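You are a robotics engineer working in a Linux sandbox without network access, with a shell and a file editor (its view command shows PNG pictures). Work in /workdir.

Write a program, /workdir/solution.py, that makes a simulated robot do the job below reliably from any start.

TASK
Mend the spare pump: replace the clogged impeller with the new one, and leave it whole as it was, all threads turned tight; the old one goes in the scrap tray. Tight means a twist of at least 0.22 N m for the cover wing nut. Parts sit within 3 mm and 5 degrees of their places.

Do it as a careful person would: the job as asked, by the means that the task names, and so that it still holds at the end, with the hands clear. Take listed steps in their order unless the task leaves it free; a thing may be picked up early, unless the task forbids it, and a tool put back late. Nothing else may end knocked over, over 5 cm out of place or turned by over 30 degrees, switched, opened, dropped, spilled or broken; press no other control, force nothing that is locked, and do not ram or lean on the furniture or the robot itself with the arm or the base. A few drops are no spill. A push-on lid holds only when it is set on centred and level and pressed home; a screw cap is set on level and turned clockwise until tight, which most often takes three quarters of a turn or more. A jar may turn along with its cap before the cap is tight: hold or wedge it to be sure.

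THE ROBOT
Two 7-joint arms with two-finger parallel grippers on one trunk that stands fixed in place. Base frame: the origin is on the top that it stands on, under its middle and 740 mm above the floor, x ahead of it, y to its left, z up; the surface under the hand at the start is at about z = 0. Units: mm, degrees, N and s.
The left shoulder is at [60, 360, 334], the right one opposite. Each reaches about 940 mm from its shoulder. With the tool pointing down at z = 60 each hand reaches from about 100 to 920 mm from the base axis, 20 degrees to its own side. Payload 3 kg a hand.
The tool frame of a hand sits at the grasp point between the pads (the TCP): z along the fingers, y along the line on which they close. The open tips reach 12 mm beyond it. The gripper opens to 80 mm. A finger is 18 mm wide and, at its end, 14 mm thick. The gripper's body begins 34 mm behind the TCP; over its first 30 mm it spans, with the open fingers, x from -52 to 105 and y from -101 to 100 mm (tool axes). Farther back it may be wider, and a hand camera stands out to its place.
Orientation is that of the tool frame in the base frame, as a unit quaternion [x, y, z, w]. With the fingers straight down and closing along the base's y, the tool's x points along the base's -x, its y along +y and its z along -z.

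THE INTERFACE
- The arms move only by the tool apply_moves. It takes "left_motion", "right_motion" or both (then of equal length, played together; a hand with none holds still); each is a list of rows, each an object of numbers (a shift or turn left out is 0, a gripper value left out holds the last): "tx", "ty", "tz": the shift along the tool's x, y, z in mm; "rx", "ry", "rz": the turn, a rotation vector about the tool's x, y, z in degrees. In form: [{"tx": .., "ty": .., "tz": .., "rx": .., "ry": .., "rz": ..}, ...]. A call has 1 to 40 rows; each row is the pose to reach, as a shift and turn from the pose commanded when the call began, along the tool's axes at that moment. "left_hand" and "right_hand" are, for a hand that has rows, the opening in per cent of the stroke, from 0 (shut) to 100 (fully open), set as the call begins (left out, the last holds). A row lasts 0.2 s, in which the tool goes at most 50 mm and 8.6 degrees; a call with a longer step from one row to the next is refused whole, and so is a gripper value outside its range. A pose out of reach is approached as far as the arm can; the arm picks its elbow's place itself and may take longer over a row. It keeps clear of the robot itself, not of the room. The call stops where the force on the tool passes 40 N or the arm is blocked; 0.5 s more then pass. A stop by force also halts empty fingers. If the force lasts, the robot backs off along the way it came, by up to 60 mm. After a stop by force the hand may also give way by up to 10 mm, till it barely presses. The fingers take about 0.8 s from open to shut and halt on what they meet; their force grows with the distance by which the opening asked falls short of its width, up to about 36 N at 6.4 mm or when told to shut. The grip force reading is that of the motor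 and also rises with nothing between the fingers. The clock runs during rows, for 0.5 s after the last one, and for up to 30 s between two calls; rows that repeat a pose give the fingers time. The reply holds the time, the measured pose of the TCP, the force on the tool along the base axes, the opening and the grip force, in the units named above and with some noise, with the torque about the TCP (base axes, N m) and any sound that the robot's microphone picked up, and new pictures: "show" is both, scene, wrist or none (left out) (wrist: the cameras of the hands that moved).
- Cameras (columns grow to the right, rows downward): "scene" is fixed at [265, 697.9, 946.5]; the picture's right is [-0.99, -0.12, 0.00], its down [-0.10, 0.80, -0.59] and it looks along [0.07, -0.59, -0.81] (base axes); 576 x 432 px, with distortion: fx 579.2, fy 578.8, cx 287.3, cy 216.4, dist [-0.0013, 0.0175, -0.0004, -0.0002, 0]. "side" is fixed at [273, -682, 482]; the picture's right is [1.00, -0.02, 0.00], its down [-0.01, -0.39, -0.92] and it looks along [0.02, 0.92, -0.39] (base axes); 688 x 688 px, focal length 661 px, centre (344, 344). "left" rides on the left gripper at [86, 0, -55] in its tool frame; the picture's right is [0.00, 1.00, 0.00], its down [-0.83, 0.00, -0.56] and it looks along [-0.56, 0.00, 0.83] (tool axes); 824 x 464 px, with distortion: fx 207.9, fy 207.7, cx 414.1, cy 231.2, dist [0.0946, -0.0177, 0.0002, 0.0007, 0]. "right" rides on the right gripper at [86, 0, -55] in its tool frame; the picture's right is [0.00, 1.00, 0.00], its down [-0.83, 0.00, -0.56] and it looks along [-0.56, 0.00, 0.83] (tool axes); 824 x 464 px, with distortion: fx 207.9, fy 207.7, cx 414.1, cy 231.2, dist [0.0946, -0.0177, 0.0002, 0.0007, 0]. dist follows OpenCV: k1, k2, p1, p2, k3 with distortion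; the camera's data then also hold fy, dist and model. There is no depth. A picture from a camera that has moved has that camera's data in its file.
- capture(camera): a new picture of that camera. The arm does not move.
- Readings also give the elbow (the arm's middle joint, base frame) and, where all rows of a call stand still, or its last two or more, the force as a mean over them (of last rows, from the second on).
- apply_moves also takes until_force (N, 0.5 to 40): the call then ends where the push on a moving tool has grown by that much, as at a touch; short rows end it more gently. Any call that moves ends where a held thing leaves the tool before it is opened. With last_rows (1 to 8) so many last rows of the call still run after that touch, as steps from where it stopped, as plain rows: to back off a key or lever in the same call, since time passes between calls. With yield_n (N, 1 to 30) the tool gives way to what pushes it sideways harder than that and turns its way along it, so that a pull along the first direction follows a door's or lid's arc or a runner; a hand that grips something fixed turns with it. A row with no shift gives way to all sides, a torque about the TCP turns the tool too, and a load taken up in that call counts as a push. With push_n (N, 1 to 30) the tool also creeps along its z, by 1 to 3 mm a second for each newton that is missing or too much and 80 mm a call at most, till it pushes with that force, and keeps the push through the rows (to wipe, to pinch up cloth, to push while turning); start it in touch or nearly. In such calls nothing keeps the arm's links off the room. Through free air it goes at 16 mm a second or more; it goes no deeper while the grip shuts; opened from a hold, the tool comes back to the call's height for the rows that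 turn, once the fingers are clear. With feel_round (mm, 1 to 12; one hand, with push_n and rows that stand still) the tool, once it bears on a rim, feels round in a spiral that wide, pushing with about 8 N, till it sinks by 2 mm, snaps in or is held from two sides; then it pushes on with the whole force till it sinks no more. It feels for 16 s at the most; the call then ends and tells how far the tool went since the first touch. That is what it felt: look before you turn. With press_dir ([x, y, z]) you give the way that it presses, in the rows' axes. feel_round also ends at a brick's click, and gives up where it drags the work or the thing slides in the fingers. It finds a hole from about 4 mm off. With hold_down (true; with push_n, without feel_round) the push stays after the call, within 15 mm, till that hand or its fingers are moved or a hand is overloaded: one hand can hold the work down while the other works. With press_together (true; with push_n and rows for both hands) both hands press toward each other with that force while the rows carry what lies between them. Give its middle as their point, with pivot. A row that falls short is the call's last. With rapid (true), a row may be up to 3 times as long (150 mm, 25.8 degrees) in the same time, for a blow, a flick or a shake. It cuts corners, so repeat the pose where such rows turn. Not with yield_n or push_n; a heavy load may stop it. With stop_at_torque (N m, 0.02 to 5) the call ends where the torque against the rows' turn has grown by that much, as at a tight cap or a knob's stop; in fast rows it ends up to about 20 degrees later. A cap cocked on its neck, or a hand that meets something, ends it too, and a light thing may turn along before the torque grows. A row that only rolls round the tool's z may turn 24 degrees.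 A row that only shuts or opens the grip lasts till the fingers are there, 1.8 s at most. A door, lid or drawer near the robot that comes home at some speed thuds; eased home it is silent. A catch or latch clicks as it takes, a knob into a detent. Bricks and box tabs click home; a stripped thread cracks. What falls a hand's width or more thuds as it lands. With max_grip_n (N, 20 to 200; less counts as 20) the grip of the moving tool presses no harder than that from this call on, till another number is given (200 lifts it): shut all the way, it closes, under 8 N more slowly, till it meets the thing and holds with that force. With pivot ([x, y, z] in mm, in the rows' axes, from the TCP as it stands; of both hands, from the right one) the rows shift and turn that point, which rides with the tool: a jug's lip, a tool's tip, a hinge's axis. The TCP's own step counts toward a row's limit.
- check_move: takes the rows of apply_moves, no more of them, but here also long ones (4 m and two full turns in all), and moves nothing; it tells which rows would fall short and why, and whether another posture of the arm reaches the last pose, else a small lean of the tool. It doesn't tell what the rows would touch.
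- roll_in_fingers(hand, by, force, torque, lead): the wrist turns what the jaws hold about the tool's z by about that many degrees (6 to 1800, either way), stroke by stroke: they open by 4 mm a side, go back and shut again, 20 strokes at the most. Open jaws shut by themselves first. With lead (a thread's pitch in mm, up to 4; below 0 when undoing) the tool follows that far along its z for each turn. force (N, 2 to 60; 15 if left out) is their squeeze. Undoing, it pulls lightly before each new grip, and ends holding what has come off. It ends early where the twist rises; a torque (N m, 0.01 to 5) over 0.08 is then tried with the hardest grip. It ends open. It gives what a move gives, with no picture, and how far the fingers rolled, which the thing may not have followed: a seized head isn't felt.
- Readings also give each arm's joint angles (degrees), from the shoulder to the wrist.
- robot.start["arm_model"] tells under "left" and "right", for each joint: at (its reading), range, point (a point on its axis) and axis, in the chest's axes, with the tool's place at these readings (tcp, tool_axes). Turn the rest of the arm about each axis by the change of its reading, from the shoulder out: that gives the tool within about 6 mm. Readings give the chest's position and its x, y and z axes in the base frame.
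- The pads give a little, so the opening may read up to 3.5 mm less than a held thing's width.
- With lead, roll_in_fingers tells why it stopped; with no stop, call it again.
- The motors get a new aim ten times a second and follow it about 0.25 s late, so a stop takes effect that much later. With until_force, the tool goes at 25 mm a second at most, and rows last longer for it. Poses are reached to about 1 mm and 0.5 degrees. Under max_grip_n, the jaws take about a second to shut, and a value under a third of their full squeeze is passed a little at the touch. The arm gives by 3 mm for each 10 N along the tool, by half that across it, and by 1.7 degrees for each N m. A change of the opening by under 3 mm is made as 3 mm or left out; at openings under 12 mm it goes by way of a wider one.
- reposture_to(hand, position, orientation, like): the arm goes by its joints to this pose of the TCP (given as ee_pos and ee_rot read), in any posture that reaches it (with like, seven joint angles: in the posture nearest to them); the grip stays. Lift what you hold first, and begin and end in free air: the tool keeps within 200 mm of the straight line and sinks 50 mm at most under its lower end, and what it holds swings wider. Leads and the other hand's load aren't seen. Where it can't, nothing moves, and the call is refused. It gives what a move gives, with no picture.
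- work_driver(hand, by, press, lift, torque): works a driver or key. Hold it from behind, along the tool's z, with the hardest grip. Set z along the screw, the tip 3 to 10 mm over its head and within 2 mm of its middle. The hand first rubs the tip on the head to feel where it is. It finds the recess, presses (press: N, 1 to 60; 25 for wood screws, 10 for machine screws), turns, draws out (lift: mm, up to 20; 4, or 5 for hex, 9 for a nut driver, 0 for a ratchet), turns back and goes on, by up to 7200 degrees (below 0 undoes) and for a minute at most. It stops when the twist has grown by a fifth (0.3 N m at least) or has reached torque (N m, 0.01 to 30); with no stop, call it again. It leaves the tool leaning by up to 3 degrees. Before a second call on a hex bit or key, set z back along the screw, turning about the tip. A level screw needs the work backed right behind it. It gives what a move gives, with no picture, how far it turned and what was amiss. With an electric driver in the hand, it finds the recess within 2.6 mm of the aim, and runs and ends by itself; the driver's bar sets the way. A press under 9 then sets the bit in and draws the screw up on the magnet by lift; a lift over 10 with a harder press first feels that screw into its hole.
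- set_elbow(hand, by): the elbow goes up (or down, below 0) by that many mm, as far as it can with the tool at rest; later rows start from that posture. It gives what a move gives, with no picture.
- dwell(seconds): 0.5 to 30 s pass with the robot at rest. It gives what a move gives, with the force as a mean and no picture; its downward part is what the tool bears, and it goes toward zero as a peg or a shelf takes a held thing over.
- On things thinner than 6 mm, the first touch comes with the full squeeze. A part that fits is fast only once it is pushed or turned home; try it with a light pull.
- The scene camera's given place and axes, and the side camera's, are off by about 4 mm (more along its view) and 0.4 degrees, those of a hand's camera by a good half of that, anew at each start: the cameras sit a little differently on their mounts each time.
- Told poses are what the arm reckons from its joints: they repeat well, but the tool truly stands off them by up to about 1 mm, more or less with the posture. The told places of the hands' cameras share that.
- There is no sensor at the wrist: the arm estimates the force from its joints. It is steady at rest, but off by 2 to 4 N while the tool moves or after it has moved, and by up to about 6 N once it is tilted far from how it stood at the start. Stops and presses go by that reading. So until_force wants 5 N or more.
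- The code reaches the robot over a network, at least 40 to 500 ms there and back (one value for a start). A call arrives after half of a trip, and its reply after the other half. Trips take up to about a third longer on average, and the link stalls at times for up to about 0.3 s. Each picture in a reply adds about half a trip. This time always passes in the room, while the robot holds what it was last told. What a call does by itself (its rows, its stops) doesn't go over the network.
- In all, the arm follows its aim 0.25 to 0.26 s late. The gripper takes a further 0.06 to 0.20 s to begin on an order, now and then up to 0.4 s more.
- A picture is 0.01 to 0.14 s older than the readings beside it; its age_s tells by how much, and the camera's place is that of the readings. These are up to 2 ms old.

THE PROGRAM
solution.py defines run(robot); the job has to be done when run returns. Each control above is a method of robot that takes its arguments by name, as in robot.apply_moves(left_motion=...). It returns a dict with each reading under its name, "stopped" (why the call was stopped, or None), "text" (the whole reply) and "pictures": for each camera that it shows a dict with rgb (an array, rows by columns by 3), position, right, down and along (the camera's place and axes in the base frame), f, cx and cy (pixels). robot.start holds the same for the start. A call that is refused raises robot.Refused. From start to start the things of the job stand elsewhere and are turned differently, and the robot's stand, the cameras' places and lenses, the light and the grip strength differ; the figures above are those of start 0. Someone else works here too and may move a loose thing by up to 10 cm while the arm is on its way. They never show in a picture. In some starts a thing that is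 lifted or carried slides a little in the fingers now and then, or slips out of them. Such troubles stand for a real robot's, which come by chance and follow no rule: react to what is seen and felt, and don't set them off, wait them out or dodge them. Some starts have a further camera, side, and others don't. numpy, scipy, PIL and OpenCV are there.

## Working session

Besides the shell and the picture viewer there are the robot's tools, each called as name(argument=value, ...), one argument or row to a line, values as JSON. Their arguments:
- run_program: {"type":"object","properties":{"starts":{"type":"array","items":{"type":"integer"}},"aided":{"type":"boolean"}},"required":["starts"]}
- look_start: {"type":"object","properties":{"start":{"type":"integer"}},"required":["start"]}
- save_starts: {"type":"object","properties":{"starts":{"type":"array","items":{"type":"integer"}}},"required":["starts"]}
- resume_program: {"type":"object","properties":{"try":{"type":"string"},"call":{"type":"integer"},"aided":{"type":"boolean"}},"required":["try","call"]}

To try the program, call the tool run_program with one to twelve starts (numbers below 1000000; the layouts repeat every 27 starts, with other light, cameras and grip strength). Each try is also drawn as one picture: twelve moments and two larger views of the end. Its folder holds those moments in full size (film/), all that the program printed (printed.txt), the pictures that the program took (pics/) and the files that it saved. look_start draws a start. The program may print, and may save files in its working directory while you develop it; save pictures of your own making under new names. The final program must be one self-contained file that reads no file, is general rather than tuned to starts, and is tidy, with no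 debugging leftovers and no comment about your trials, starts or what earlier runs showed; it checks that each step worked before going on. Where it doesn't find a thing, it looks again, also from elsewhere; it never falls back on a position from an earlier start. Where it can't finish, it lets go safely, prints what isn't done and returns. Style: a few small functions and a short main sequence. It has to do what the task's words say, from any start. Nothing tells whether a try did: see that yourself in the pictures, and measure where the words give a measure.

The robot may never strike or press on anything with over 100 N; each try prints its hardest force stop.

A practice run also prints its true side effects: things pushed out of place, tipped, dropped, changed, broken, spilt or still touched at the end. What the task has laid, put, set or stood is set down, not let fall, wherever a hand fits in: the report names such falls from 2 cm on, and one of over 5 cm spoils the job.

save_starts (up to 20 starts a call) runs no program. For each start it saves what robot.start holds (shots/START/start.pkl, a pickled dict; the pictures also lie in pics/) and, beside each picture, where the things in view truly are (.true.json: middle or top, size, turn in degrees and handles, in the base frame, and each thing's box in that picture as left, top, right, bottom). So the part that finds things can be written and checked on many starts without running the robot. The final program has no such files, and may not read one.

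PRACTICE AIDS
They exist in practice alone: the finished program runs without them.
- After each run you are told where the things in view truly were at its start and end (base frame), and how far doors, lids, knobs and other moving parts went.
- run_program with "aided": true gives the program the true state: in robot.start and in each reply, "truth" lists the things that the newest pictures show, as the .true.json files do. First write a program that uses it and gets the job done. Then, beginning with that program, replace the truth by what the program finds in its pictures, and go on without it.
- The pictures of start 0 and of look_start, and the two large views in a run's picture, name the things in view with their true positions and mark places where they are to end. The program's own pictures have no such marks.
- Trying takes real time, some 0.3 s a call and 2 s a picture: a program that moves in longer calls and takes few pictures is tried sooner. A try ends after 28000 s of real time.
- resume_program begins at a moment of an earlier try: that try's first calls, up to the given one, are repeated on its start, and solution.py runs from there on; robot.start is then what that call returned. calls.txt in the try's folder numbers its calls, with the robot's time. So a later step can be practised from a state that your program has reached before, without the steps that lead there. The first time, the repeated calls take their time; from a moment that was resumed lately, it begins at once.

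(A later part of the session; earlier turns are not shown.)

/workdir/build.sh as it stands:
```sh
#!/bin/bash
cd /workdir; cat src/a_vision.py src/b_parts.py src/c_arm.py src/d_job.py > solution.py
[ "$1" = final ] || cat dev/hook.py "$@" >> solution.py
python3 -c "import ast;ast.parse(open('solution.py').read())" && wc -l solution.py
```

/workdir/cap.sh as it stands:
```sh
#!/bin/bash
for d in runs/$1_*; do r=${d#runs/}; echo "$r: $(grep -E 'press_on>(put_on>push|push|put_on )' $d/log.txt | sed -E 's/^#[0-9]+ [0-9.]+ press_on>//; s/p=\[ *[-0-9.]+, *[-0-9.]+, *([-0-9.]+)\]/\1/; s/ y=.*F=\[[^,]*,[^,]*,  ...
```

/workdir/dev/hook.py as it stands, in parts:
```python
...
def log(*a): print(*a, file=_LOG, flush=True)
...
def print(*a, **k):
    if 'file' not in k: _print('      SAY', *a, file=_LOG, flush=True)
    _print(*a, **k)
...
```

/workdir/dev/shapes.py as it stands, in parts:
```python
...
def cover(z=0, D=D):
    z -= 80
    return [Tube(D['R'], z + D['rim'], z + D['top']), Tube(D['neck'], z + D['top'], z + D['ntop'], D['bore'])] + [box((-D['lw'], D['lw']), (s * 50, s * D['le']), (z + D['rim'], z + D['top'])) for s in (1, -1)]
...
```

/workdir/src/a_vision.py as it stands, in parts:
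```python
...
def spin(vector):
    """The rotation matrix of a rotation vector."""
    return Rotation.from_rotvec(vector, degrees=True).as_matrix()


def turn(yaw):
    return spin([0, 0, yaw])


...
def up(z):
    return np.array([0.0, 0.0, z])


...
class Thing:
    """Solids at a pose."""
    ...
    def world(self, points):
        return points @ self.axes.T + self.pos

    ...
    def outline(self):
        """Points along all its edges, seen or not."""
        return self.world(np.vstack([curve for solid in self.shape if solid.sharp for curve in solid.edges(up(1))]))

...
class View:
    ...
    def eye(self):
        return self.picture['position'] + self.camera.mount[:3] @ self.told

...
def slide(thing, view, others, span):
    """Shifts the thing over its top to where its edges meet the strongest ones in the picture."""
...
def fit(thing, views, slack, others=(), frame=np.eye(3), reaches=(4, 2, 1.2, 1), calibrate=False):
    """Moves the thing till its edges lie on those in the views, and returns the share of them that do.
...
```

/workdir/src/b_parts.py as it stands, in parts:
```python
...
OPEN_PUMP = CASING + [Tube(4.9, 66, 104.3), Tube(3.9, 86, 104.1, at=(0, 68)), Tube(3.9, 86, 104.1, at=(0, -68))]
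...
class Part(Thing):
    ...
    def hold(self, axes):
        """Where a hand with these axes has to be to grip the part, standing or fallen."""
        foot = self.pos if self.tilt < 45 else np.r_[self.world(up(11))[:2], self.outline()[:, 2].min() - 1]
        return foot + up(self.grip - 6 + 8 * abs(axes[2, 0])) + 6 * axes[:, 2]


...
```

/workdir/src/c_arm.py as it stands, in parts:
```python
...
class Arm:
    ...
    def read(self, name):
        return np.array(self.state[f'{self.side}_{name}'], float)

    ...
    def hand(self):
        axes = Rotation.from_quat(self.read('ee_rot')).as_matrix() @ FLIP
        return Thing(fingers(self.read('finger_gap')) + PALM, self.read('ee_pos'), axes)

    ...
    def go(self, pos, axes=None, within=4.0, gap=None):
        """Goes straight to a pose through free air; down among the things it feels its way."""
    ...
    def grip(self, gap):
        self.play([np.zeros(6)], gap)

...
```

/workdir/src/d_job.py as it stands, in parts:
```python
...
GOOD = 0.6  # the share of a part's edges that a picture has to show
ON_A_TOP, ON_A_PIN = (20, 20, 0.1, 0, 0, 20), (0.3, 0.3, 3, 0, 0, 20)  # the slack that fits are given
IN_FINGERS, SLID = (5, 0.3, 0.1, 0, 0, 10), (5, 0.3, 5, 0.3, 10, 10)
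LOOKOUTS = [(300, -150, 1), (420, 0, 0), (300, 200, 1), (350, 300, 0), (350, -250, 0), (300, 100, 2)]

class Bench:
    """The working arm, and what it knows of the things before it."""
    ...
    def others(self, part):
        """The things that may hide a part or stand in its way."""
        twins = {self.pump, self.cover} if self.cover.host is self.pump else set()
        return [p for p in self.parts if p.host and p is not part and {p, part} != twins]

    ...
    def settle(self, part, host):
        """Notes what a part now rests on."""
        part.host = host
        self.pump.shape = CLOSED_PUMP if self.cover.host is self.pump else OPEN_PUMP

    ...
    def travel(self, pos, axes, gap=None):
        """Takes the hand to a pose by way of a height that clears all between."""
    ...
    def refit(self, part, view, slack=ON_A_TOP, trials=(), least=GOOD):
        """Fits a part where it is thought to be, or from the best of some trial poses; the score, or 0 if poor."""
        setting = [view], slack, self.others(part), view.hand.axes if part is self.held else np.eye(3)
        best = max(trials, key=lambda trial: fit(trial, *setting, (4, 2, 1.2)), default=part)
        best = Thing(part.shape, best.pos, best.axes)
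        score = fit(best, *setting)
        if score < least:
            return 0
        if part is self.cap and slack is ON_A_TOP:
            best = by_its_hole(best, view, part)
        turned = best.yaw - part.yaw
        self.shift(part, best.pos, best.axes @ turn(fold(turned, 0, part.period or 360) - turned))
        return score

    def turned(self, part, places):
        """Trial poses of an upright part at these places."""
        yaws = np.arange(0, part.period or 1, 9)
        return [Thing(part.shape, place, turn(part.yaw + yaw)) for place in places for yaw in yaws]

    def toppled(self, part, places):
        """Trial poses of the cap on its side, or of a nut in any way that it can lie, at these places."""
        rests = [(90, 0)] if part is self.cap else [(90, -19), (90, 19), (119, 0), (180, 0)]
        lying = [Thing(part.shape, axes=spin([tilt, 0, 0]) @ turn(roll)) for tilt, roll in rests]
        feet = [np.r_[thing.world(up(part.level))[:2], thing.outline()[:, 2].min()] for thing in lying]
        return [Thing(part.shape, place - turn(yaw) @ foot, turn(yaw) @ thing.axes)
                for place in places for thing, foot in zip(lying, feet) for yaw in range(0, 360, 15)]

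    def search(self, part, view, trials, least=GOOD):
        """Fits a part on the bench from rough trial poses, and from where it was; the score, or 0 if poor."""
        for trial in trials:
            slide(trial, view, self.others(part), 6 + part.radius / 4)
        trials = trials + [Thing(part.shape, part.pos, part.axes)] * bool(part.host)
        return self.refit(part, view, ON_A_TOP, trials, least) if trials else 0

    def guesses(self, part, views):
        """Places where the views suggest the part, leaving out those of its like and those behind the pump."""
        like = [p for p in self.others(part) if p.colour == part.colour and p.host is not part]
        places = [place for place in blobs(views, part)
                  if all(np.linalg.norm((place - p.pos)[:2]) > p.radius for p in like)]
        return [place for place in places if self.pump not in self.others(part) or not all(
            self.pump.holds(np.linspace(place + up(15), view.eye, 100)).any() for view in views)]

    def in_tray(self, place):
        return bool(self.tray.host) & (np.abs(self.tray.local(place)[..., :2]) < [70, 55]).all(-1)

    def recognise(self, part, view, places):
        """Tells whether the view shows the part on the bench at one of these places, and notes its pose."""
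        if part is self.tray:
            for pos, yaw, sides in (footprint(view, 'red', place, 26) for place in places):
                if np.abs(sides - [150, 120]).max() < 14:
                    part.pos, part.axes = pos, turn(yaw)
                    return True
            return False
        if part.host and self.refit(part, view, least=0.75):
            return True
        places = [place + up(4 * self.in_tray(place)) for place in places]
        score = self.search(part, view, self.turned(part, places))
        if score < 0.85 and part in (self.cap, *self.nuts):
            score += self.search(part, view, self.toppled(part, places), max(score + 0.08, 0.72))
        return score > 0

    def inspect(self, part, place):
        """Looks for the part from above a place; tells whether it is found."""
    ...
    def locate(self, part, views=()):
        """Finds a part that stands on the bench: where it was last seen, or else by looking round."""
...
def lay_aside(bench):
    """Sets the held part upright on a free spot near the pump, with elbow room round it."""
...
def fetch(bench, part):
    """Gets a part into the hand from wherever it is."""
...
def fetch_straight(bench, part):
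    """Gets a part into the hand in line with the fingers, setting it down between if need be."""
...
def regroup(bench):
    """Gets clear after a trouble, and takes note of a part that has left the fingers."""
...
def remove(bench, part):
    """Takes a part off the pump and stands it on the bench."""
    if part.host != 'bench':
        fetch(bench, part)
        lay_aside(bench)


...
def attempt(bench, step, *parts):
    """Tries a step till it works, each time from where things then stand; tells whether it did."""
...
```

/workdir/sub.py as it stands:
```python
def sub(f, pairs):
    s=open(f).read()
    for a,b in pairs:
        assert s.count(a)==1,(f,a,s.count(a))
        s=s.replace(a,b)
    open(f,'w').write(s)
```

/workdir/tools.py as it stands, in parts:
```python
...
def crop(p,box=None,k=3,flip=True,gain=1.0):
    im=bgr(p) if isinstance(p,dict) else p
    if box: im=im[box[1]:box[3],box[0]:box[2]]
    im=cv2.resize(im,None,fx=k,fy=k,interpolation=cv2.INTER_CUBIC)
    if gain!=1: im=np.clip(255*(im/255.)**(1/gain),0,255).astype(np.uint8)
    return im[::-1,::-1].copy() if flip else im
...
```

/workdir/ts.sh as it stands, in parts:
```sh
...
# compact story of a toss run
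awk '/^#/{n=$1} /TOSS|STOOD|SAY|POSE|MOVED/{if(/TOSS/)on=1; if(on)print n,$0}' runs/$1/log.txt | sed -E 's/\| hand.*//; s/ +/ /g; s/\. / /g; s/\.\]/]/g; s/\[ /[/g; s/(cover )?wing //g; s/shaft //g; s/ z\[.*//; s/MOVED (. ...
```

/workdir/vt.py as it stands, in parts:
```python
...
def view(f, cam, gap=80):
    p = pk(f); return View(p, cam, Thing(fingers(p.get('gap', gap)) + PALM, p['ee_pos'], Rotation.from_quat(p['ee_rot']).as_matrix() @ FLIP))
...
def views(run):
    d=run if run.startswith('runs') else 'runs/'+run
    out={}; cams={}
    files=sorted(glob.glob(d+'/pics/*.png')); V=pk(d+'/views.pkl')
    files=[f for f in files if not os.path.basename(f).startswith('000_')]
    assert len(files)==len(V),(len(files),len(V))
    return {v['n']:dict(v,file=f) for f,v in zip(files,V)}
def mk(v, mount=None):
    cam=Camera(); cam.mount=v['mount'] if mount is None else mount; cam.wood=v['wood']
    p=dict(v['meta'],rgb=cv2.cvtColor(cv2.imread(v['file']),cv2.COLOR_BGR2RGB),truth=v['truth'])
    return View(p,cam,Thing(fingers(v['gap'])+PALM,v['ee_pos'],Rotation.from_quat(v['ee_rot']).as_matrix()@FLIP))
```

resume_program(
  try="050_start257",
  call=262,
  aided=true,
)

```text
start 257: the program ran to its end; ended at 734 s after 145 calls; force stops 0; side effects: sp new is still touched; picture: runs/053_start257/film.png
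truly, at the start (base frame, mm): new impeller middle [144.0, -96.0, 15.0], turned 146.0 degrees; pump cover middle [195.0, 150.0, 106.0], turned -90.0 degrees; shaft cap middle [195.0, 150.0, 105.0], turned -90.0 degrees; cover wing nut middle [195.0, 218.0, 105.0], turned -90.0 degrees; cover wing nut middle [195.0, 82.0, 105.0], turned -90.0 degrees; scrap top [278.0, -72.0, 4.0], turned -98.0 degrees; pump leaflet middle [521.0, 201.0, 133.0], turned -99.0 degrees; scrap tray middle [278.0, -72.0, 14.0], turned -98.0 degrees
truly, at the end (base frame, mm): new impeller middle [440.0, 90.0, 385.0], turned 144.0 degrees; pump cover middle [562.0, -280.0, 26.0], turned -150.0 degrees; shaft cap middle [400.0, -139.0, 8.0], turned -90.0 degrees; cover wing nut middle [421.0, -199.0, 11.0], turned 90.0 degrees; cover wing nut middle [501.0, -199.0, 11.0], turned -88.0 degrees; clogged impeller middle [279.0, -71.0, 19.0], turned -105.0 degrees; scrap top [278.0, -72.0, 4.0], turned -98.0 degrees; pump leaflet middle [521.0, 201.0, 133.0], turned -99.0 degrees; spare pump body middle [208.0, 150.0, 53.0], turned -90.0 degrees
first [440.   0. 400.] [44, -6, 0, 116, 0, 71, -47]
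60 -25 [-14, -11, 54] -> 90.0 [47, 5, 3] 
60 25 [13, -8, 29] -> 90.0 [48, 5, 2] 
80 -25 [-26, -16, 63] -> 90.0 [48, 5, 2] 
80 25 [-8, -10, 48] -> 90.0 [46, 5, 4] 
100 -25 [-43, -32, 73] -> 90.0 [46, 5, 4] 
100 25 [-63, 19, 113] -> -0.0 [44, -7, 0] 
120 -25 [-88, 26, 132] -> 0.0 [44, -6, 0] 
120 25 not set up
140 -25 [-99, 42, 133] -> 0.0 [40, -6, 3] 
140 25 [-82, 30, 127] -> 1.0 [45, -6, -1] 
160 -25 not set up
160 25 [-82, 30, 127] -> -0.0 [42, -7, 2] 
-60 -25 [101, -11, -54] -> 90.0 [51, 5, -1] 
-60 25 [76, -8, -31] -> 90.0 [50, 5, 0] 
-80 -25 [110, -15, -62] -> 90.0 [52, 5, -3] 
-80 25 [86, -24, -44] -> 90.0 [48, 5, 1] 
-100 -25 [123, -23, -70] -> -0.0 [48, -7, -4] 
-100 25 [85, -44, -49] -> 90.0 [50, 5, 0] 
-120 -25 [131, -35, -72] -> -0.0 [46, -6, -2] 
-120 25 [154, 16, -116] -> 90.0 [51, 5, -1] 
-140 -25 [-8, -30, 26] -> 90.0 [45, 5, 5] 
-140 25 [-8, -30, 27] -> 90.0 [48, 5, 2] 
-160 -25 [18, -26, 4] -> 90.0 [42, 5, 8] 
-160 25 [18, -26, 4] -> 90.0 [43, 5, 7]
```

```bash
cd /workdir && ./build.sh
```

```text
1342 solution.py
```

run_program(
  starts=[257,250,247],
  aided=true,
)

```text
start 257: the program ran to its end; ended at 1049 s after 926 calls; force stops 0; side effects: none; picture: runs/054_start257/film.png
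truly, at the start (base frame, mm): new impeller middle [144.0, -96.0, 15.0], turned 146.0 degrees; pump cover middle [195.0, 150.0, 106.0], turned -90.0 degrees; shaft cap middle [195.0, 150.0, 105.0], turned -90.0 degrees; cover wing nut middle [195.0, 218.0, 105.0], turned -90.0 degrees; cover wing nut middle [195.0, 82.0, 105.0], turned -90.0 degrees; scrap top [278.0, -72.0, 4.0], turned -98.0 degrees; pump leaflet middle [521.0, 201.0, 133.0], turned -99.0 degrees; scrap tray middle [278.0, -72.0, 14.0], turned -98.0 degrees
truly, at the end (base frame, mm): new impeller middle [195.0, 151.0, 81.0], turned 150.0 degrees; pump cover middle [195.0, 150.0, 106.0], turned -90.0 degrees; shaft cap middle [195.0, 150.0, 105.0], turned -74.0 degrees; cover wing nut middle [195.0, 218.0, 105.0], turned 128.0 degrees; cover wing nut middle [195.0, 82.0, 105.0], turned -55.0 degrees; clogged impeller middle [280.0, -71.0, 19.0], turned -90.0 degrees; scrap top [278.0, -72.0, 4.0], turned -98.0 degrees; spare pump body middle [208.0, 150.0, 53.0], turned -90.0 degrees; scrap tray middle [278.0, -72.0, 14.0], turned -98.0 degrees; pump leaflet middle [521.0, 201.0, 133.0], turned -99.0 degrees; penlight middle [140.0, -210.0, 11.0], turned 1.0 degrees; grease tub middle [-20.0, -170.0, 35.0], turned -86.0 degrees

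start 250: the program ran to its end; ended at 836 s after 884 calls; force stops 0; side effects: none; picture: runs/054_start250/film.png
truly, at the start (base frame, mm): new impeller middle [119.0, -11.0, 15.0], turned -34.0 degrees; pump cover middle [195.0, 200.0, 106.0], turned -90.0 degrees; shaft cap middle [195.0, 200.0, 105.0], turned -90.0 degrees; cover wing nut middle [195.0, 268.0, 105.0], turned -90.0 degrees; cover wing nut middle [195.0, 132.0, 105.0], turned -90.0 degrees; scrap top [272.0, 10.0, 4.0], turned -96.0 degrees; pump leaflet middle [557.0, 267.0, 133.0], turned -79.0 degrees
truly, at the end (base frame, mm): new impeller middle [119.0, -11.0, 15.0], turned -34.0 degrees; pump cover middle [277.0, 34.0, 37.0], turned -62.0 degrees; shaft cap middle [195.0, 200.0, 105.0], turned -90.0 degrees; cover wing nut middle [440.0, -80.0, 11.0], turned 90.0 degrees; cover wing nut middle [380.0, -139.0, 11.0], turned -90.0 degrees; clogged impeller middle [195.0, 200.0, 81.0], turned -90.0 degrees; scrap top [275.0, 15.0, 4.0], turned -98.0 degrees; pump leaflet middle [557.0, 267.0, 133.0], turned -79.0 degrees; scrap tray middle [275.0, 15.0, 14.0], turned -98.0 degrees; spare pump body middle [208.0, 200.0, 53.0], turned -90.0 degrees
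Trouble: a part slipped out of the fingers
Trouble: the cover is nowhere to be seen
Trouble: the cover is nowhere to be seen
Trouble: the cover is nowhere to be seen
Trouble: the cover is nowhere to be seen
Trouble: the cover is nowhere to be seen
Trouble: the cover is nowhere to be seen
Trouble: the cover is nowhere to be seen
Not done: remove cover
Not done: remove shaft cap
Not done: scrap clogged impeller
Not done: mount new impeller
Not done: press on shaft cap
Not done: mount cover
Not done: screw on wing nut
Not done: screw on wing nut
Not done: tighten wing nut
Not done: tighten wing nut

start 247: the program ran to its end; ended at 906 s after 961 calls; force stops 0; side effects: none; picture: runs/054_start247/film.png
truly, at the start (base frame, mm): new impeller middle [218.0, 48.0, 15.0], turned -136.0 degrees; pump cover middle [245.0, 200.0, 106.0], turned -90.0 degrees; shaft cap middle [245.0, 200.0, 105.0], turned -90.0 degrees; cover wing nut middle [245.0, 268.0, 105.0], turned -90.0 degrees; cover wing nut middle [245.0, 132.0, 105.0], turned -90.0 degrees; scrap top [345.0, -30.0, 4.0], turned -90.0 degrees; pump leaflet middle [577.0, 207.0, 133.0], turned -75.0 degrees
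truly, at the end (base frame, mm): new impeller middle [245.0, 200.0, 81.0], turned -151.0 degrees; pump cover middle [246.0, 200.0, 106.0], turned -90.0 degrees; shaft cap middle [245.0, 200.0, 105.0], turned -77.0 degrees; cover wing nut middle [245.0, 268.0, 105.0], turned 134.0 degrees; cover wing nut middle [245.0, 132.0, 105.0], turned -41.0 degrees; clogged impeller middle [346.0, -29.0, 19.0], turned -60.0 degrees; scrap top [345.0, -30.0, 4.0], turned -90.0 degrees; spare pump body middle [258.0, 200.0, 53.0], turned -90.0 degrees; scrap tray middle [345.0, -30.0, 14.0], turned -90.0 degrees; pump leaflet middle [577.0, 207.0, 133.0], turned -75.0 degrees; penlight middle [190.0, -160.0, 11.0], turned 1.0 degrees; grease tub middle [30.0, -120.0, 35.0], turned -86.0 degrees
Trouble: the wing nut is not where it was
```

```bash
cd /workdir && n=$(grep -n "SAY Trouble: a part slipped" runs/054_start250/log.txt | head -1 | cut -d: -f1); sed -n "$((n-16)),$((n+32))p" runs/054_start250/log.txt | grep -v "   check" | sed -E "s/ t=0\.[0-9]//; s/, /,/g; s/ +/ /g" | cut -c1-210; ls runs/054_start250/pics | grep png | sed 's/_right.png//' | paste -sd' '
```

```text
#188 352.7 close_on>travel>go p=[195.0,199.5,150.3] y=90.4 F=[1.2,1.0,1.3] Mz=0.13 gap=64.0 q3=17 
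#189 353.7 close_on>look>look p=[195.0,199.5,150.5] y=90.4 F=[1.3,1.0,1.3] Mz=0.13 gap=64.0 q3=17 
 FIT cover q=0.86 n=0 at [195. 199.9 80. ] yaw=-0.2 tilt=0.0 err=[ 0. -0.1 0. ] eyaw=-0 tilt=0
#190 355.0 take_off>close_on>go p=[195.5,200.1,147.4] y=89.9 F=[0.8,1.2,1.1] Mz=0.07 gap=64.0 q3=17 
#191 356.8 take_off>close_on>push p=[195.0,200.0,122.9] y=89.9 F=[0.7,0.3,0.8] Mz=-0.04 gap=64.0 q3=16 
#192 357.8 close_on>look>look p=[194.9,199.8,122.5] y=89.9 F=[0.9,0.4,0.9] Mz=-0.04 gap=64.0 q3=16 
 FIT cover q=0.81 n=0 at [194.9 200. 79.8] yaw=-0.2 tilt=0.0 err=[-0.1 0. -0.2] eyaw=-0 tilt=0
#193 359.1 take_off>close_on>go p=[194.7,199.9,122.5] y=90.0 F=[0.7,0.3,0.3] Mz=-0.06 gap=64.0 q3=16 
#194 361.0 take_off>close_on>grip p=[194.7,199.9,122.6] y=90.0 F=[0.3,0.1,0.5] Mz=-0.02 gap=37.8 q3=16 
#195 363.7 fetch>take_off>push p=[195.4,200.4,150.7] y=90.0 F=[1.1,-0.2,-3.9] Mz=-0.06 gap=37.8 q3=18 
 POSE cover clear=37 yaw=90 tilt=0 at [ 519.6 -160.1 42.8]
#197 365.3 set_down>travel>go p=[195.5,200.1,179.7] y=90.0 F=[0.7,0.6,-3.3] Mz=-0.11 gap=38.0 q3=19 
#198 367.1 set_down>travel>go p=[336.2,44.4,181.4] y=90.2 F=[0.8,1.1,0.8] Mz=-0.06 gap=5.2 q3=13 ['stopped in row 6 (right hand): the held thing left the tool']
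 MOVED pump cover [195. 201. 163.] y-90 t0 -> [277. 34. 37.] y-62 t11 z[-7.0,82.0] | hand [ 0.8 0.4 -16.7] y-180 -> [ -11.1 58.8 -144.5] y-152
 MOVED scrap [272. 10. 4.] y-96 t0 -> [275. 15. 4.] y-98 t0 zNone | hand [-190.8 -77.2 -174.6] y174 -> [ -30.2 60.8 -177.4] y172
 MOVED scrap tray [272. 10. 14.] y-96 t0 -> [275. 15. 14.] y-98 t0 z[0.0,28.0] | hand [-190.8 -77.2 -164.6] y174 -> [ -30.2 60.8 -167.4] y172
 SAY Trouble: a part slipped out of the fingers
#199 368.1 regroup>grip p=[336.3,44.4,181.4] y=90.2 F=[0.7,0.9,1.1] Mz=-0.08 gap=0.0 q3=13 
#200 369.1 regroup>go p=[336.2,44.5,181.4] y=90.2 F=[0.7,0.9,1.1] Mz=-0.08 gap=0.0 q3=13 
#203 370.4 look_from>travel>go p=[336.4,44.3,194.2] y=90.2 F=[1.1,0.5,0.5] Mz=-0.02 gap=0.0 q3=13 
#204 371.3 look_from>look>look p=[336.2,44.3,193.9] y=90.2 F=[1.0,0.4,0.4] Mz=-0.01 gap=0.0 q3=13 
 FIT cover q=0.52 POOR n=20 at [336.2 44.4 0. ] yaw=-0.2 tilt=0.0 err=[59.2 10.4 7. ] eyaw=-28 tilt=11 !!
#205 374.7 look_from>travel>go p=[195.1,199.9,172.1] y=89.8 F=[1.1,-0.2,-0.4] Mz=0.06 gap=64.5 q3=20 
#206 375.6 look_from>look>look p=[195.0,199.6,172.0] y=90.0 F=[1.0,0.0,-0.2] Mz=0.05 gap=64.5 q3=20 
 FIT cover q=0.32 POOR n=40 at [336.2 44.4 0. ] yaw=-0.2 tilt=0.0 err=[59.2 10.4 7. ] eyaw=-28 tilt=11 !!
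#208 380.6 locate>travel>go p=[299.5,-149.5,401.4] y=90.0 F=[0.7,0.2,-0.1] Mz=-0.01 gap=64.5 q3=-1 
#209 381.6 locate>look>look p=[299.7,-149.3,401.2] y=90.0 F=[0.6,0.4,-0.2] Mz=-0.02 gap=64.5 q3=-1 
#211 384.3 look_from>travel>go p=[279.6,40.4,193.2] y=90.0 F=[0.4,-0.7,1.0] Mz=0.06 gap=64.5 q3=14 
#212 385.3 look_from>look>look p=[279.9,40.1,193.5] y=90.0 F=[0.4,-0.7,1.1] Mz=0.05 gap=64.5 q3=14 
 FIT cover q=0.51 POOR n=20 at [336.2 44.4 0. ] yaw=-0.2 tilt=0.0 err=[59.2 10.4 7. ] eyaw=-28 tilt=11 !!
#214 388.3 locate>travel>go p=[280.7,39.1,300.9] y=90.0 F=[0.4,0.9,0.9] Mz=-0.03 gap=64.5 q3=14 
#215 391.5 locate>travel>go p=[420.0,0.1,398.8] y=-0.0 F=[-0.2,0.8,0.7] Mz=0.08 gap=64.5 q3=13 
#216 392.5 locate>look>look p=[419.7,0.1,399.3] y=0.2 F=[-0.2,0.3,0.9] Mz=0.06 gap=64.5 q3=13 
#218 396.0 look_from>travel>go p=[536.5,150.0,300.6] y=90.0 F=[0.5,-0.3,0.8] Mz=-0.03 gap=64.5 q3=16 
#219 397.0 look_from>look>look p=[536.4,149.7,300.5] y=89.8 F=[0.6,-0.3,0.7] Mz=-0.07 gap=64.5 q3=16 
 FIT cover q=0.43 POOR n=20 at [336.2 44.4 0. ] yaw=-0.2 tilt=0.0 err=[59.2 10.4 7. ] eyaw=-28 tilt=11 !!
#221 401.0 locate>travel>go p=[298.9,200.5,400.2] y=89.8 F=[0.4,0.7,0.0] Mz=0.1 gap=64.5 q3=25 
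#222 401.9 locate>look>look p=[299.4,200.5,399.9] y=89.8 F=[0.5,0.6,0.0] Mz=0.1 gap=64.5 q3=25 
#225 404.4 look_from>travel>go p=[485.5,249.6,299.4] y=89.8 F=[-0.2,0.1,0.5] Mz=-0.01 gap=64.5 q3=19 
#226 405.4 look_from>look>look p=[485.0,249.4,299.6] y=89.8 F=[0.3,-0.1,0.6] Mz=0.0 gap=64.5 q3=19 
 FIT cover q=0.46 POOR n=40 at [336.2 44.4 0. ] yaw=-0.2 tilt=0.0 err=[59.2 10.4 7. ] eyaw=-28 tilt=11 !!
#228 411.3 locate>travel>go p=[348.8,299.5,401.3] y=-0.0 F=[0.8,0.6,0.7] Mz=0.07 gap=64.5 q3=9 
#229 412.3 locate>look>look p=[349.0,299.5,400.9] y=0.3 F=[0.8,0.4,0.9] Mz=0.03 gap=64.5 q3=9 
000_left.png 000 000_scene.png 000_side.png 010_left.png 012 029 035 041 046 052 058 063 073 087 093 117 142 148 154 171 181 191 197 203 238 263 272 279 301 323 332 338 354 365 373 377 383 405 409 415 420 427 432 438 444 449 459 467 475 479 484 489 497 502 507 513 518 529 536 553 557 562 567 574 580 585 591 596 606 614 630 634 639 644 652 657 662 668 673 684 691 707 711 716 722 729 734 739 745 750 760 768 784 788 793 798 806 811 816 822 827 837 845 861 865 870 875 882 887 893 899 904 914 921
```

```bash
cd /workdir && python3 - <<'E'
from PIL import Image
W=Image.new('RGB',(1240,464))
for k,n in enumerate((405,420)):
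    W.paste(Image.open(f'runs/054_start250/pics/{n}_right.png').crop((104,0,724,464)),(k*620,0))
W.save('/tmp/m250.png')
E
cat dev/drop.py dev/toss.py; grep -h -B1 -A3 "the held thing left" runs/0[2-5]*/log.txt | grep -c "held thing left"; grep -h -A1 "the held thing left" runs/0[2-5]*/log.txt | grep MOVED | awk '{print $2,$3}' | sort | uniq -c
```

```text
# ---- forced drops
_play = Arm.play
def _dplay(s, rows, gap=None, **o):
    b = _S['bench']
    if 'rng' not in _S:
        _S['rng'] = np.random.default_rng(int(abs(s.robot.start['pictures']['scene']['position'][0]) * 1000)); _S['due'] = _S['rng'].exponential(_RATE)
    moving = np.linalg.norm(rows[-1][:3]) > 5
    if b.held and b.held.host == 'hand' and moving and 'put_on>push' not in _who() + '>' and 'start_thread>push' not in _who() and 'regroup' not in _who():
        if _S['due'] < len(rows):
            k = int(_S['due']) + 1; _S['due'] = _S['rng'].exponential(_RATE)
            if _play(s, rows[:k], gap, **o): return s.state['stopped']
            log(f'      DROP {b.held.name} in {_who()} from hand {s.hand.pos} rel pump {b.pump.local(s.hand.pos)}')
            _play(s, [np.zeros(6)] * 3, b.held.width + 8); _play(s, [np.r_[0, 0, -1., 0, 0, 0]] * 3)
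            if s.hand.pos[2] < 170: _play(s, [np.r_[0, 0, -35., 0, 0, 0]])
            _play(s, [np.zeros(6)], 0)
            raise Trouble('a part slipped out of the fingers')
        _S['due'] -= len(rows)
    return _play(s, rows, gap, **o)
Arm.play = _dplay
_RATE = 60

# ---- deliberate tosses of a nut and the cap
def _toss(bench, part):
    arm, rng = bench.arm, _S['rng']
    fetch_straight(bench, part)
    room = bench.room_for(part)
    spots = grid(range(200, 540, 20), range(-400, 401, 20), [0]).reshape(-1, 3)
    spots = spots[(room(spots) > 45) & (room(spots + up(60)) > 60) & (np.abs(np.linalg.norm(spots - arm.shoulder, axis=1) - 500) < 150)]
    for _ in range(60):
        spot = spots[rng.integers(len(spots))]
        axes = attitude(arm.inward + rng.uniform(-60, 120) * np.sign(arm.inward), rng.uniform(60, 75))
        pos = spot + up(75)
        if clearances(bench, part, [(pos, axes)])[0] > 12 and bench.room.is_low(pos, pos + 200 * axes[:, 2]) and arm.reaches((spot + up(LOW), axes), (pos, axes)): break
    else: return lay_aside(bench)
    bench.travel(pos, axes)
    arm.grip(60); arm.grip(60); arm.go(pos + up(110))
    part.pos, bench.held = spot, None
    bench.settle(part, None)
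    log(f'      TOSS {part.name} at {spot}')
_hole = by_its_hole
def _invert(bench, part):
    global by_its_hole
    bench.seek(part)
    if 45 < part.tilt < 135:
        try: pick_up(bench, part)
        except Trouble: regroup(bench); pick_up(bench, part)
        bench.grasp = Thing([], bench.grasp.world(up(15.6)), bench.grasp.axes @ spin([180, 0, 0]))
        arm = bench.arm; here = arm.hand
        arm.go(here.pos + up(40))
        lean = -np.degrees(np.arcsin(here.axes[2, 0]))
        yaw = Thing([], axes=here.axes @ spin([0, -lean, 0])).yaw
        arm.go(here.pos + up(40), attitude(yaw, -45 if lean < 0 else 0)) if 0 else None
    log('      INVERTED')
def _stand(bench, part):
    fetch_straight(bench, part); lay_aside(bench); log(f'      STOOD {part.name}')
def _run(robot):
    bench = Bench(robot); _S['rng'] = np.random.default_rng(int(abs(robot.start['pictures']['scene']['position'][0]) * 1000))
    for step in [(choose_arm,), (measure_pump,), (find, bench.tray), (find, bench.new), (remove, bench.nuts[0]), (remove, bench.nuts[1]), (remove, bench.cover), (remove, bench.cap)]:
        if not attempt(bench, *step): return
    ok = {bench.cap: True, bench.nuts[0]: True}
    for k in range(3):
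        for part in ok:
            if ok[part] and attempt(bench, _toss, part):
                ok[part] = attempt(bench, _stand, part)
                if not ok[part]: print('GAVE UP', part.name); attempt(bench, withdraw)
    attempt(bench, withdraw)
32
      1 clogged impeller
      8 cover wing
      7 new impeller
      7 pump cover
      5 shaft cap
```

View /tmp/m250.png

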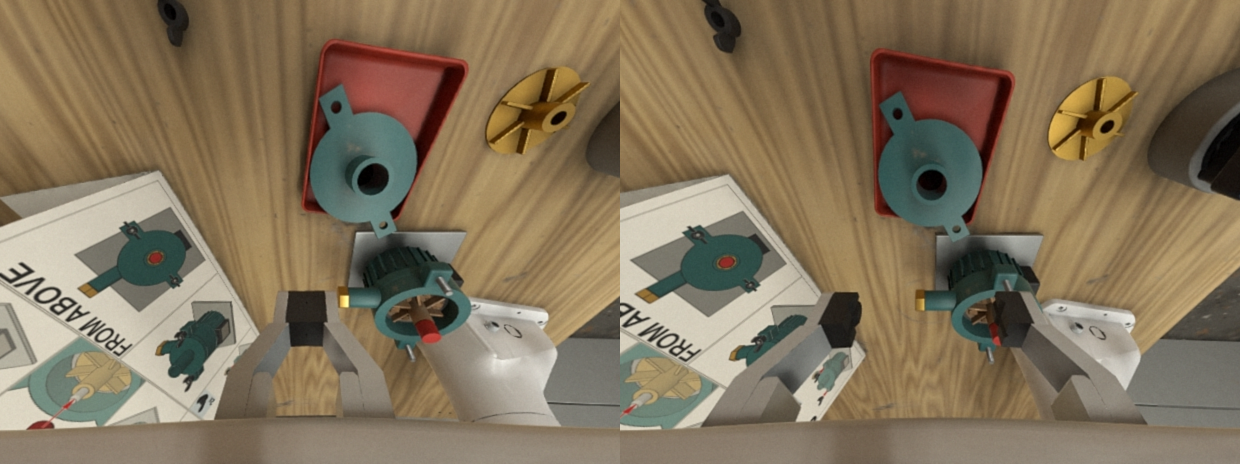

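```bash
cd /workdir && for f in runs/0[1-5]*/log.txt; do grep -A1 "the held thing left" $f | grep -v '^--' | paste - - | sed -E "s/^#[0-9]+ [0-9.]+ //; s/ y=.*stopped in row ([0-9]+).*MOVED/ r\1/; s/\| hand.*//; s/ +/ /g; s/, /,/g; s/ y-?[0-9]+//g; s/\.[0-9]//g; s/\. / /g" | sed "s|^|${f:5:12} |" | cut -c1-150; done | sed 's/_start/ /; s/\/l[og]* / /' | head -50
```

```text
022 25/ watch_pump>travel>go p=[312,-27,180] r3 cover wing nut [320 61 178.] t0 -> [317 29 11.] t0 z[0,23] 
022 25/ <run_path>.Trouble: stopped in row 3 (left hand): the held thing left the tool; the commanded pose is now the measured one	
023 20/ set_down>travel>go p=[401,-179,93] r3 cover wing nut [ 401 -178 176.] t0 -> [ 407 -182 11.] t0 z[0,23] 
024 18/ set_down>travel>go p=[205,319,174] r1 pump cover [232 316 164.] t4 -> [245 311 26.] t1 z[-1,53] 
024 24/ set_down>travel>go p=[209,319,169] r1 pump cover [236 301 75.] t3 -> [233 287 26.] t0 z[0,51] 
024 26/ watch_pump>travel>go p=[419,-219,167] y=90 t=0 F=[0,-0,-0] Mz=-05 gap=0 ['stopped in row 4 (right hand): the held thing left the tool']	 
025 103 set_down>travel>go p=[345,-348,129] r3 new impeller [ 345 -348 15.] t0 -> [ 338 -349 15.] t0 z[0,30] 
025 104 fetch>take_off>push p=[244,149,147] y=90 t=0 F=[1,-0,0] Mz=-02 gap=0 ['stopped in row 10 (right hand): the held thing left the tool']	 SA
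025 107 watch_pump>travel>go p=[500,-160,150] y=90 t=0 F=[-0,-2,0] Mz=09 gap=0 ['stopped in row 4 (right hand): the held thing left the tool']	 S
027 109 set_down>travel>go p=[337,67,179] r4 pump cover [295 199 163.] t0 -> [454 74 26.] t179 z[-1,53] 
028 109 set_down>travel>go p=[125,36,180] r4 new impeller [124 36 15.] t0 -> [124 49 15.] t0 z[0,30] 
028 110 watch_pump>travel>go p=[602,-301,266] r7 new impeller [ 602 -302 15.] t0 -> [ 628 -202 15.] t0 z[0,30] 
028 112 watch_pump>travel>go p=[217,47,179] r4 new impeller [218 48 15.] t0 -> [208 35 15.] t0 z[0,30] 
029 121 set_down>travel>go p=[459,-239,58] r9 cover wing nut [ 462 -238 176.] t0 -> [ 462 -238 11.] t0 z[0,23] 
031 126 set_down>travel>go p=[244,149,214] r3 clogged impeller [244 149 123.] t0 -> [245 150 81.] t0 z[66,96] 
031 132 watch_pump>travel>go p=[501,-240,256] r6 new impeller [ 502 -241 15.] t0 -> [ 506 -246 15.] t0 z[0,30] 
031 136 set_down>travel>go p=[419,-199,126] r2 pump cover [ 419 -200 164.] t0 -> [ 434 -200 26.] t0 z[0,51] 
031 136 watch_pump>travel>go p=[123,35,156] r4 new impeller [124 36 15.] t0 -> [114 32 15.] t0 z[0,30] 
035 143 pick_up>close_on>grip p=[522,-379,15] r1 cover wing nut [ 521 -381 8.] t90 -> [ 542 -365 13.] t12 z[-2,28] 
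035 145 set_down>travel>go p=[500,-301,117] r2 shaft cap [ 501 -301 172.] t26 -> [ 509 -357 8.] t0 z[0,16] 
035 145 set_down>travel>go p=[500,-299,97] r3 cover wing nut [ 500 -300 178.] t0 -> [ 521 -275 8.] t90 z[-6,22] 
035 145 set_down>travel>go p=[525,-274,89] r3 cover wing nut [ 521 -276 8.] t90 -> [ 475 -261 8.] t90 z[-6,22] 
037 159 set_down>travel>go p=[442,-274,180] r13 shaft cap [ 322 -233 176.] t90 -> [ 421 -224 11.] t87 z[-3,24] 
037 159 set_down>travel>go p=[300,-89,180] r3 shaft cap [304 -99 175.] t0 -> [304 -93 9.] t0 z[1,17] 
037 160 set_down>travel>go p=[492,120,313] r4 cover wing nut [577 225 307.] t90 -> [522 98 14.] t37 z[-7,35] 
037 160 set_down>travel>go p=[512,227,179] r6 shaft cap [445 193 174.] t180 -> [548 429 10.] t8 z[1,20] 
037 160 lay_aside>set_down>go p=[405,-67,27] r1 shaft cap [404 -66 58.] t67 -> [353 44 11.] t89 z[-2,23] 
043 221 look_from>travel>go p=[233,34,179] r4 cover wing nut [199 -20 177.] t0 -> [221 13 12.] t6 z[-1,25] 
044 221 look_from>travel>go p=[559,-120,168] r4 pump cover [ 559 -119 26.] t0 -> [ 572 -120 26.] t0 z[0,51] 
044 61/ lay_aside>set_down>go p=[522,-158,63] r1 pump cover [ 521 -159 70.] t0 -> [ 524 -160 26.] t0 z[0,51] 
046 169 look_from>travel>go p=[399,-240,128] r3 new impeller [ 400 -240 15.] t0 -> [ 403 -238 15.] t0 z[0,30] 
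054 250 set_down>travel>go p=[336,44,181] r6 pump cover [195 201 163.] t0 -> [277 34 37.] t11 z[-7,82] 
```

```bash
cd /workdir && cat vt.py | head -50
```

```text
from tools import *
import time
exec(open('/workdir/src/a_vision.py').read()); exec(open('/workdir/src/b_parts.py').read())
np.set_printoptions(suppress=True, precision=2, linewidth=200)
FLIP = np.diag([-1., 1, -1])
def view(f, cam, gap=80):
    p = pk(f); return View(p, cam, Thing(fingers(p.get('gap', gap)) + PALM, p['ee_pos'], Rotation.from_quat(p['ee_rot']).as_matrix() @ FLIP))
def tr(v, name): return [t for t in v.picture['truth'] if t['name'] == name]
def overlay(v, things, k=4, box=None, pad=15, gain=1.4, size=None):
    pts = []
    for t in things:
        p, w = t.edges(v, [o for o in things if o is not t]); pts.append(v.project(t.world(p)))
    pts = np.vstack(pts)
    if box is None: box = np.r_[np.maximum(pts.min(0) - pad, 0), np.minimum(pts.max(0) + pad, [824, 464])].astype(int)
    if size: k = size / max(box[2] - box[0], box[3] - box[1])
    im = crop(v.picture, tuple(box), k, False, gain)
    for u in (pts - box[:2] + 0.5) * k - 0.5: cv2.circle(im, tuple(np.round(u * 16).astype(int)), 20, (255, 0, 255), -1, cv2.LINE_AA, 4)
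    return im[::-1, ::-1].copy()
def views(run):
    d=run if run.startswith('runs') else 'runs/'+run
    out={}; cams={}
    files=sorted(glob.glob(d+'/pics/*.png')); V=pk(d+'/views.pkl')
    files=[f for f in files if not os.path.basename(f).startswith('000_')]
    assert len(files)==len(V),(len(files),len(V))
    return {v['n']:dict(v,file=f) for f,v in zip(files,V)}
def mk(v, mount=None):
    cam=Camera(); cam.mount=v['mount'] if mount is None else mount; cam.wood=v['wood']
    p=dict(v['meta'],rgb=cv2.cvtColor(cv2.imread(v['file']),cv2.COLOR_BGR2RGB),truth=v['truth'])
    return View(p,cam,Thing(fingers(v['gap'])+PALM,v['ee_pos'],Rotation.from_quat(v['ee_rot']).as_matrix()@FLIP))
```

```bash
cd /workdir && python3 - <<'E'
from sub import sub
sub('src/d_job.py', [
("IN_FINGERS, SLID = (5, 0.3, 0.1, 0, 0, 10), (5, 0.3, 5, 0.3, 10, 10)\n", "IN_FINGERS, SLID, ASLANT = (5, 0.3, 0.1, 0, 0, 10), (5, 0.3, 5, 0.3, 10, 10), (20, 20, 20, 20, 20, 20)\n"),
('''        setting = [view], slack, self.others(part), view.hand.axes if part is self.held else np.eye(3)
        best = max(trials, key=lambda trial: fit(trial, *setting, (4, 2, 1.2)), default=part)
        best = Thing(part.shape, best.pos, best.axes)
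        score = fit(best, *setting)
''', '''        def rate(trial, reaches):
            free = ASLANT if slack is ON_A_TOP and 0.5 < trial.tilt < 45 else slack
            return fit(trial, [view], free, self.others(part), frame, reaches)

        frame = view.hand.axes if part is self.held else np.eye(3)
        best = max(trials, key=lambda trial: rate(trial, (4, 2, 1.2)), default=part)
        best = Thing(part.shape, best.pos, best.axes)
        score = rate(best, (4, 2, 1.2, 1))
'''),
('''    def search(self, part, view, trials, least=GOOD):
''', '''    def propped(self, part, places):
        """Trial poses of a wide part that rests aslant on something at these places."""
        leans = [spin(15 * turn(way)[:, 0]) for way in range(0, 360, 60)]
        return [Thing(part.shape, level.pos + up(12), lean @ level.axes)
                for level in self.turned(part, places)[::2] for lean in leans]

    def search(self, part, view, trials, least=GOOD):
'''),
('''            score += self.search(part, view, self.toppled(part, places), max(score + 0.08, 0.72))
''', '''            score += self.search(part, view, self.toppled(part, places), max(score + 0.08, 0.72))
        elif score < 0.75 and part in (self.cover, self.old, self.new):
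            score += self.search(part, view, self.propped(part, places), max(score + 0.08, 0.7))
'''),
('''    if part.host != 'bench':
        fetch(bench, part)
        lay_aside(bench)
''', '''    if part.host != 'bench' or bench.in_tray(part.pos):
        fetch(bench, part)
        lay_aside(bench)
''')])
sub('src/b_parts.py', [('''        foot = self.pos if self.tilt < 45 else np.r_[self.world(up(11))[:2], self.outline()[:, 2].min() - 1]
        return foot + up(self.grip - 6 + 8 * abs(axes[2, 0])) + 6 * axes[:, 2]
''', '''        fallen = np.r_[self.world(up(11))[:2], self.outline()[:, 2].min() + self.grip - 1]
        hub = self.world(up(self.grip)) if self.tilt < 45 else fallen
        return hub + up(8 * abs(axes[2, 0]) - 6) + 6 * axes[:, 2]
''')])
E
cat > dev/rim.py <<'E'

# ---- deliberate drops of the wide parts on the tray's rim
def _toss(bench, part):
    arm, rng = bench.arm, _S['rng']
    fetch_straight(bench, part)
    for _ in range(100):
        a = rng.uniform(0, 360); d = turn(a)[:, 0]
        edge = d / np.abs(d[:2] / [73, 58]).max()
        spot = bench.tray.world(edge + d * rng.uniform(-0.8, 0.5) * part.radius)
        axes = turn(arm.inward + rng.uniform(-40, 40))
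        if np.linalg.norm(spot - bench.pump.pos) > 130 + part.radius and spot[0] > 180 and all(np.linalg.norm((spot - p.pos)[:2]) > 110 for p in bench.others(part) if p.host == 'bench' and p is not bench.tray): break
    bench.travel(spot + up(rng.uniform(100, 180)), axes)
    arm.grip(70); arm.grip(70); arm.go(spot + up(200))
    part.pos, bench.held = spot, None
    bench.settle(part, None)
    log(f'      TOSS {part.name} at {spot}')
def _stand(bench, part):
    fetch_straight(bench, part); lay_aside(bench); log(f'      STOOD {part.name}'); bench.locate(bench.tray)
def _few(bench, step, *parts):
    for count in range(3):
        try:
            if count: regroup(bench)
            step(bench, *parts); return True
        except (Trouble, bench.arm.robot.Refused) as trouble: print(f'Trouble: {trouble}')
def _run(robot):
    bench = Bench(robot); _S['rng'] = np.random.default_rng(int(abs(robot.start['pictures']['scene']['position'][0]) * 1000))
    for step in [(choose_arm,), (measure_pump,), (find, bench.tray), (find, bench.new), (remove, bench.nuts[0]), (remove, bench.nuts[1]), (remove, bench.cover)]:
        if not attempt(bench, *step): return
    for part in (bench.new, bench.cover):
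        for k in range(4):
            if attempt(bench, _toss, part) and not _few(bench, _stand, part):
                print('GAVE UP', part.name, k); attempt(bench, withdraw); break
    attempt(bench, withdraw)
E
./build.sh dev/rim.py; awk 'length>120' src/*.py
cat > t27.py <<'E'
from vt import *
exec(open('src/c_arm.py').read()); exec(open('src/d_job.py').read())
V = views('054_start250')
class B(Bench):
    def __init__(s):
        global Arm
        A = Arm; Arm = lambda *a: None
        Bench.__init__(s, None); Arm = A
for n in (204, 212, 219, 226):
    b = B(); v = mk(V[n])
    b.pump.pos, b.pump.host, b.pump.shape = np.array([195., 200, 0]), 'bench', OPEN_PUMP
    b.tray.pos, b.tray.axes, b.tray.host = np.array([272., 10, 0]), turn(-96), 'bench'
    t = time.time(); g = [p for p in b.guesses(b.cover, [v]) if np.linalg.norm(p - v.hand.pos * [1, 1, 0]) < 170]
    r = b.recognise(b.cover, v, g)
    print(n, np.round(g).tolist(), r, b.cover.world(up(25.5)), b.cover.yaw, b.cover.tilt, round(b.refit(b.cover, v, least=0), 2), round(time.time() - t, 1))
E
python3 t27.py
```

```text
1388 solution.py
204 [[282.0, 38.0, 0.0]] True [277.61  33.55  38.13] 33.567392982420515 11.058442738002245 0.71 3.5
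212 [[282.0, 38.0, 0.0]] False [ 0.   0.  25.5] 0.0 0.0 0.29 3.4
219 [[512.0, 138.0, 0.0]] False [ 0.   0.  25.5] 0.0 0.0 0.0 3.7
226 [[505.0, 305.0, 0.0]] False [ 0.   0.  25.5] 0.0 0.0 0.0 3.9
```

```bash
cd /workdir && cat >> t27.py <<'E'
for n in (204, 212):
    v = mk(V[n]); g = [np.array([282., 38, 0])]
    for name, step, ways, tilts, reaches in (('a', 2, 60, (15,), (4, 2, 1.2)), ('b', 1, 60, (15,), (4, 2, 1.2)), ('c', 2, 60, (15,), (6, 4, 4, 2, 1.2)), ('d', 1, 90, (12,), (6, 4, 2, 1.2)), ('e', 2, 60, (15,), (8, 6, 4, 3, 2, 1.2)), ('f', 1, 360, (1,), (8, 6, 4, 3, 2, 1.2))):
        t = time.time()
        T = [Thing(b.cover.shape, l.pos + up(12), spin(k * turn(w)[:, 0]) @ l.axes) for l in b.turned(b.cover, g)[::step] for w in range(0, 360, ways) for k in tilts]
        for x in T: slide(x, v, b.others(b.cover), 20)
        S = np.array([fit(x, [v], ASLANT, b.others(b.cover), np.eye(3), reaches) for x in T]); x = T[S.argmax()]
        print(n, name, len(T), np.sort(S)[::-1][:6], x.world(up(25.5)), round(x.yaw), round(x.tilt), round(time.time() - t, 1))
E
python3 t27.py | tail -12
```

```text
204 a 60 [0.69 0.65 0.62 0.61 0.6  0.58] [277.66  33.53  38.21] 34 11 2.3
204 b 120 [0.84 0.82 0.69 0.65 0.65 0.64] [277.56  33.53  37.98] 27 11 4.7
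204 c 60 [0.7  0.68 0.62 0.62 0.61 0.61] [277.51  33.6   37.93] 33 11 3.5
204 d 80 [0.86 0.85 0.69 0.65 0.64 0.63] [277.58  33.55  38.04] 27 11 4.1
204 e 60 [0.86 0.85 0.64 0.61 0.61 0.61] [277.59  33.55  38.06] 27 11 4.0
204 f 20 [0.86 0.85 0.65 0.65 0.63 0.62] [277.58  33.55  38.05] 27 11 1.3
212 a 60 [0.62 0.61 0.59 0.58 0.58 0.55] [277.05  33.89  37.33] 52 11 2.3
212 b 120 [0.85 0.71 0.67 0.63 0.62 0.62] [277.13  33.27  38.11] 27 11 4.5
212 c 60 [0.7  0.68 0.66 0.66 0.65 0.64] [277.21  33.48  37.97] 34 11 3.3
212 d 80 [0.89 0.86 0.7  0.65 0.63 0.63] [277.2   33.44  38.04] 27 11 3.7
212 e 60 [0.89 0.88 0.88 0.72 0.7  0.67] [277.2   33.44  38.05] 27 11 3.8
212 f 20 [0.89 0.88 0.69 0.63 0.63 0.63] [277.2   33.44  38.03] 27 11 1.3
```

```bash
cd /workdir && python3 - <<'E'
from sub import sub
sub('src/d_job.py', [('''        def rate(trial, reaches):
            free = ASLANT if slack is ON_A_TOP and 0.5 < trial.tilt < 45 else slack
            return fit(trial, [view], free, self.others(part), frame, reaches)

        frame = view.hand.axes if part is self.held else np.eye(3)
        best = max(trials, key=lambda trial: rate(trial, (4, 2, 1.2)), default=part)
        best = Thing(part.shape, best.pos, best.axes)
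        score = rate(best, (4, 2, 1.2, 1))
''', '''        def rate(trial, reaches):
            if slack is ON_A_TOP and 0.5 < trial.tilt < 45:
                return fit(trial, [view], ASLANT, others, frame, (8, 6, 4, *reaches))
            return fit(trial, [view], slack, others, frame, reaches)

        others, frame = self.others(part), view.hand.axes if part is self.held else np.eye(3)
        best = max(trials, key=lambda trial: rate(trial, (4, 2, 1.2)), default=part)
        best = Thing(part.shape, best.pos, best.axes)
        score = rate(best, (4, 2, 1.2, 1))
'''),
('''        leans = [spin(15 * turn(way)[:, 0]) for way in range(0, 360, 60)]
        return [Thing(part.shape, level.pos + up(12), lean @ level.axes)
                for level in self.turned(part, places)[::2] for lean in leans]
''', '''        return [Thing(part.shape, level.pos + up(12), spin(14 * turn(way)[:, 0]) @ level.axes)
                for level in self.turned(part, places) for way in range(0, 360, 90)]
'''),
("self.propped(part, places), max(score + 0.08, 0.7))", "self.propped(part, places), max(score + 0.08, 0.72))")])
E
./build.sh dev/rim.py; awk 'length>120' src/*.py; python3 t27.py | head -4
```

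```text
1388 solution.py
204 [[282.0, 38.0, 0.0]] True [277.6   33.56  38.09] 27.239864115139625 11.043354371590338 0.86 6.6
212 [[282.0, 38.0, 0.0]] True [277.2   33.45  38.03] 27.100650337917912 10.980177862839293 0.89 6.0
219 [[512.0, 138.0, 0.0]] False [ 0.   0.  25.5] 0.0 0.0 0.0 6.5
226 [[505.0, 305.0, 0.0]] False [ 0.   0.  25.5] 0.0 0.0 0.0 7.2
```

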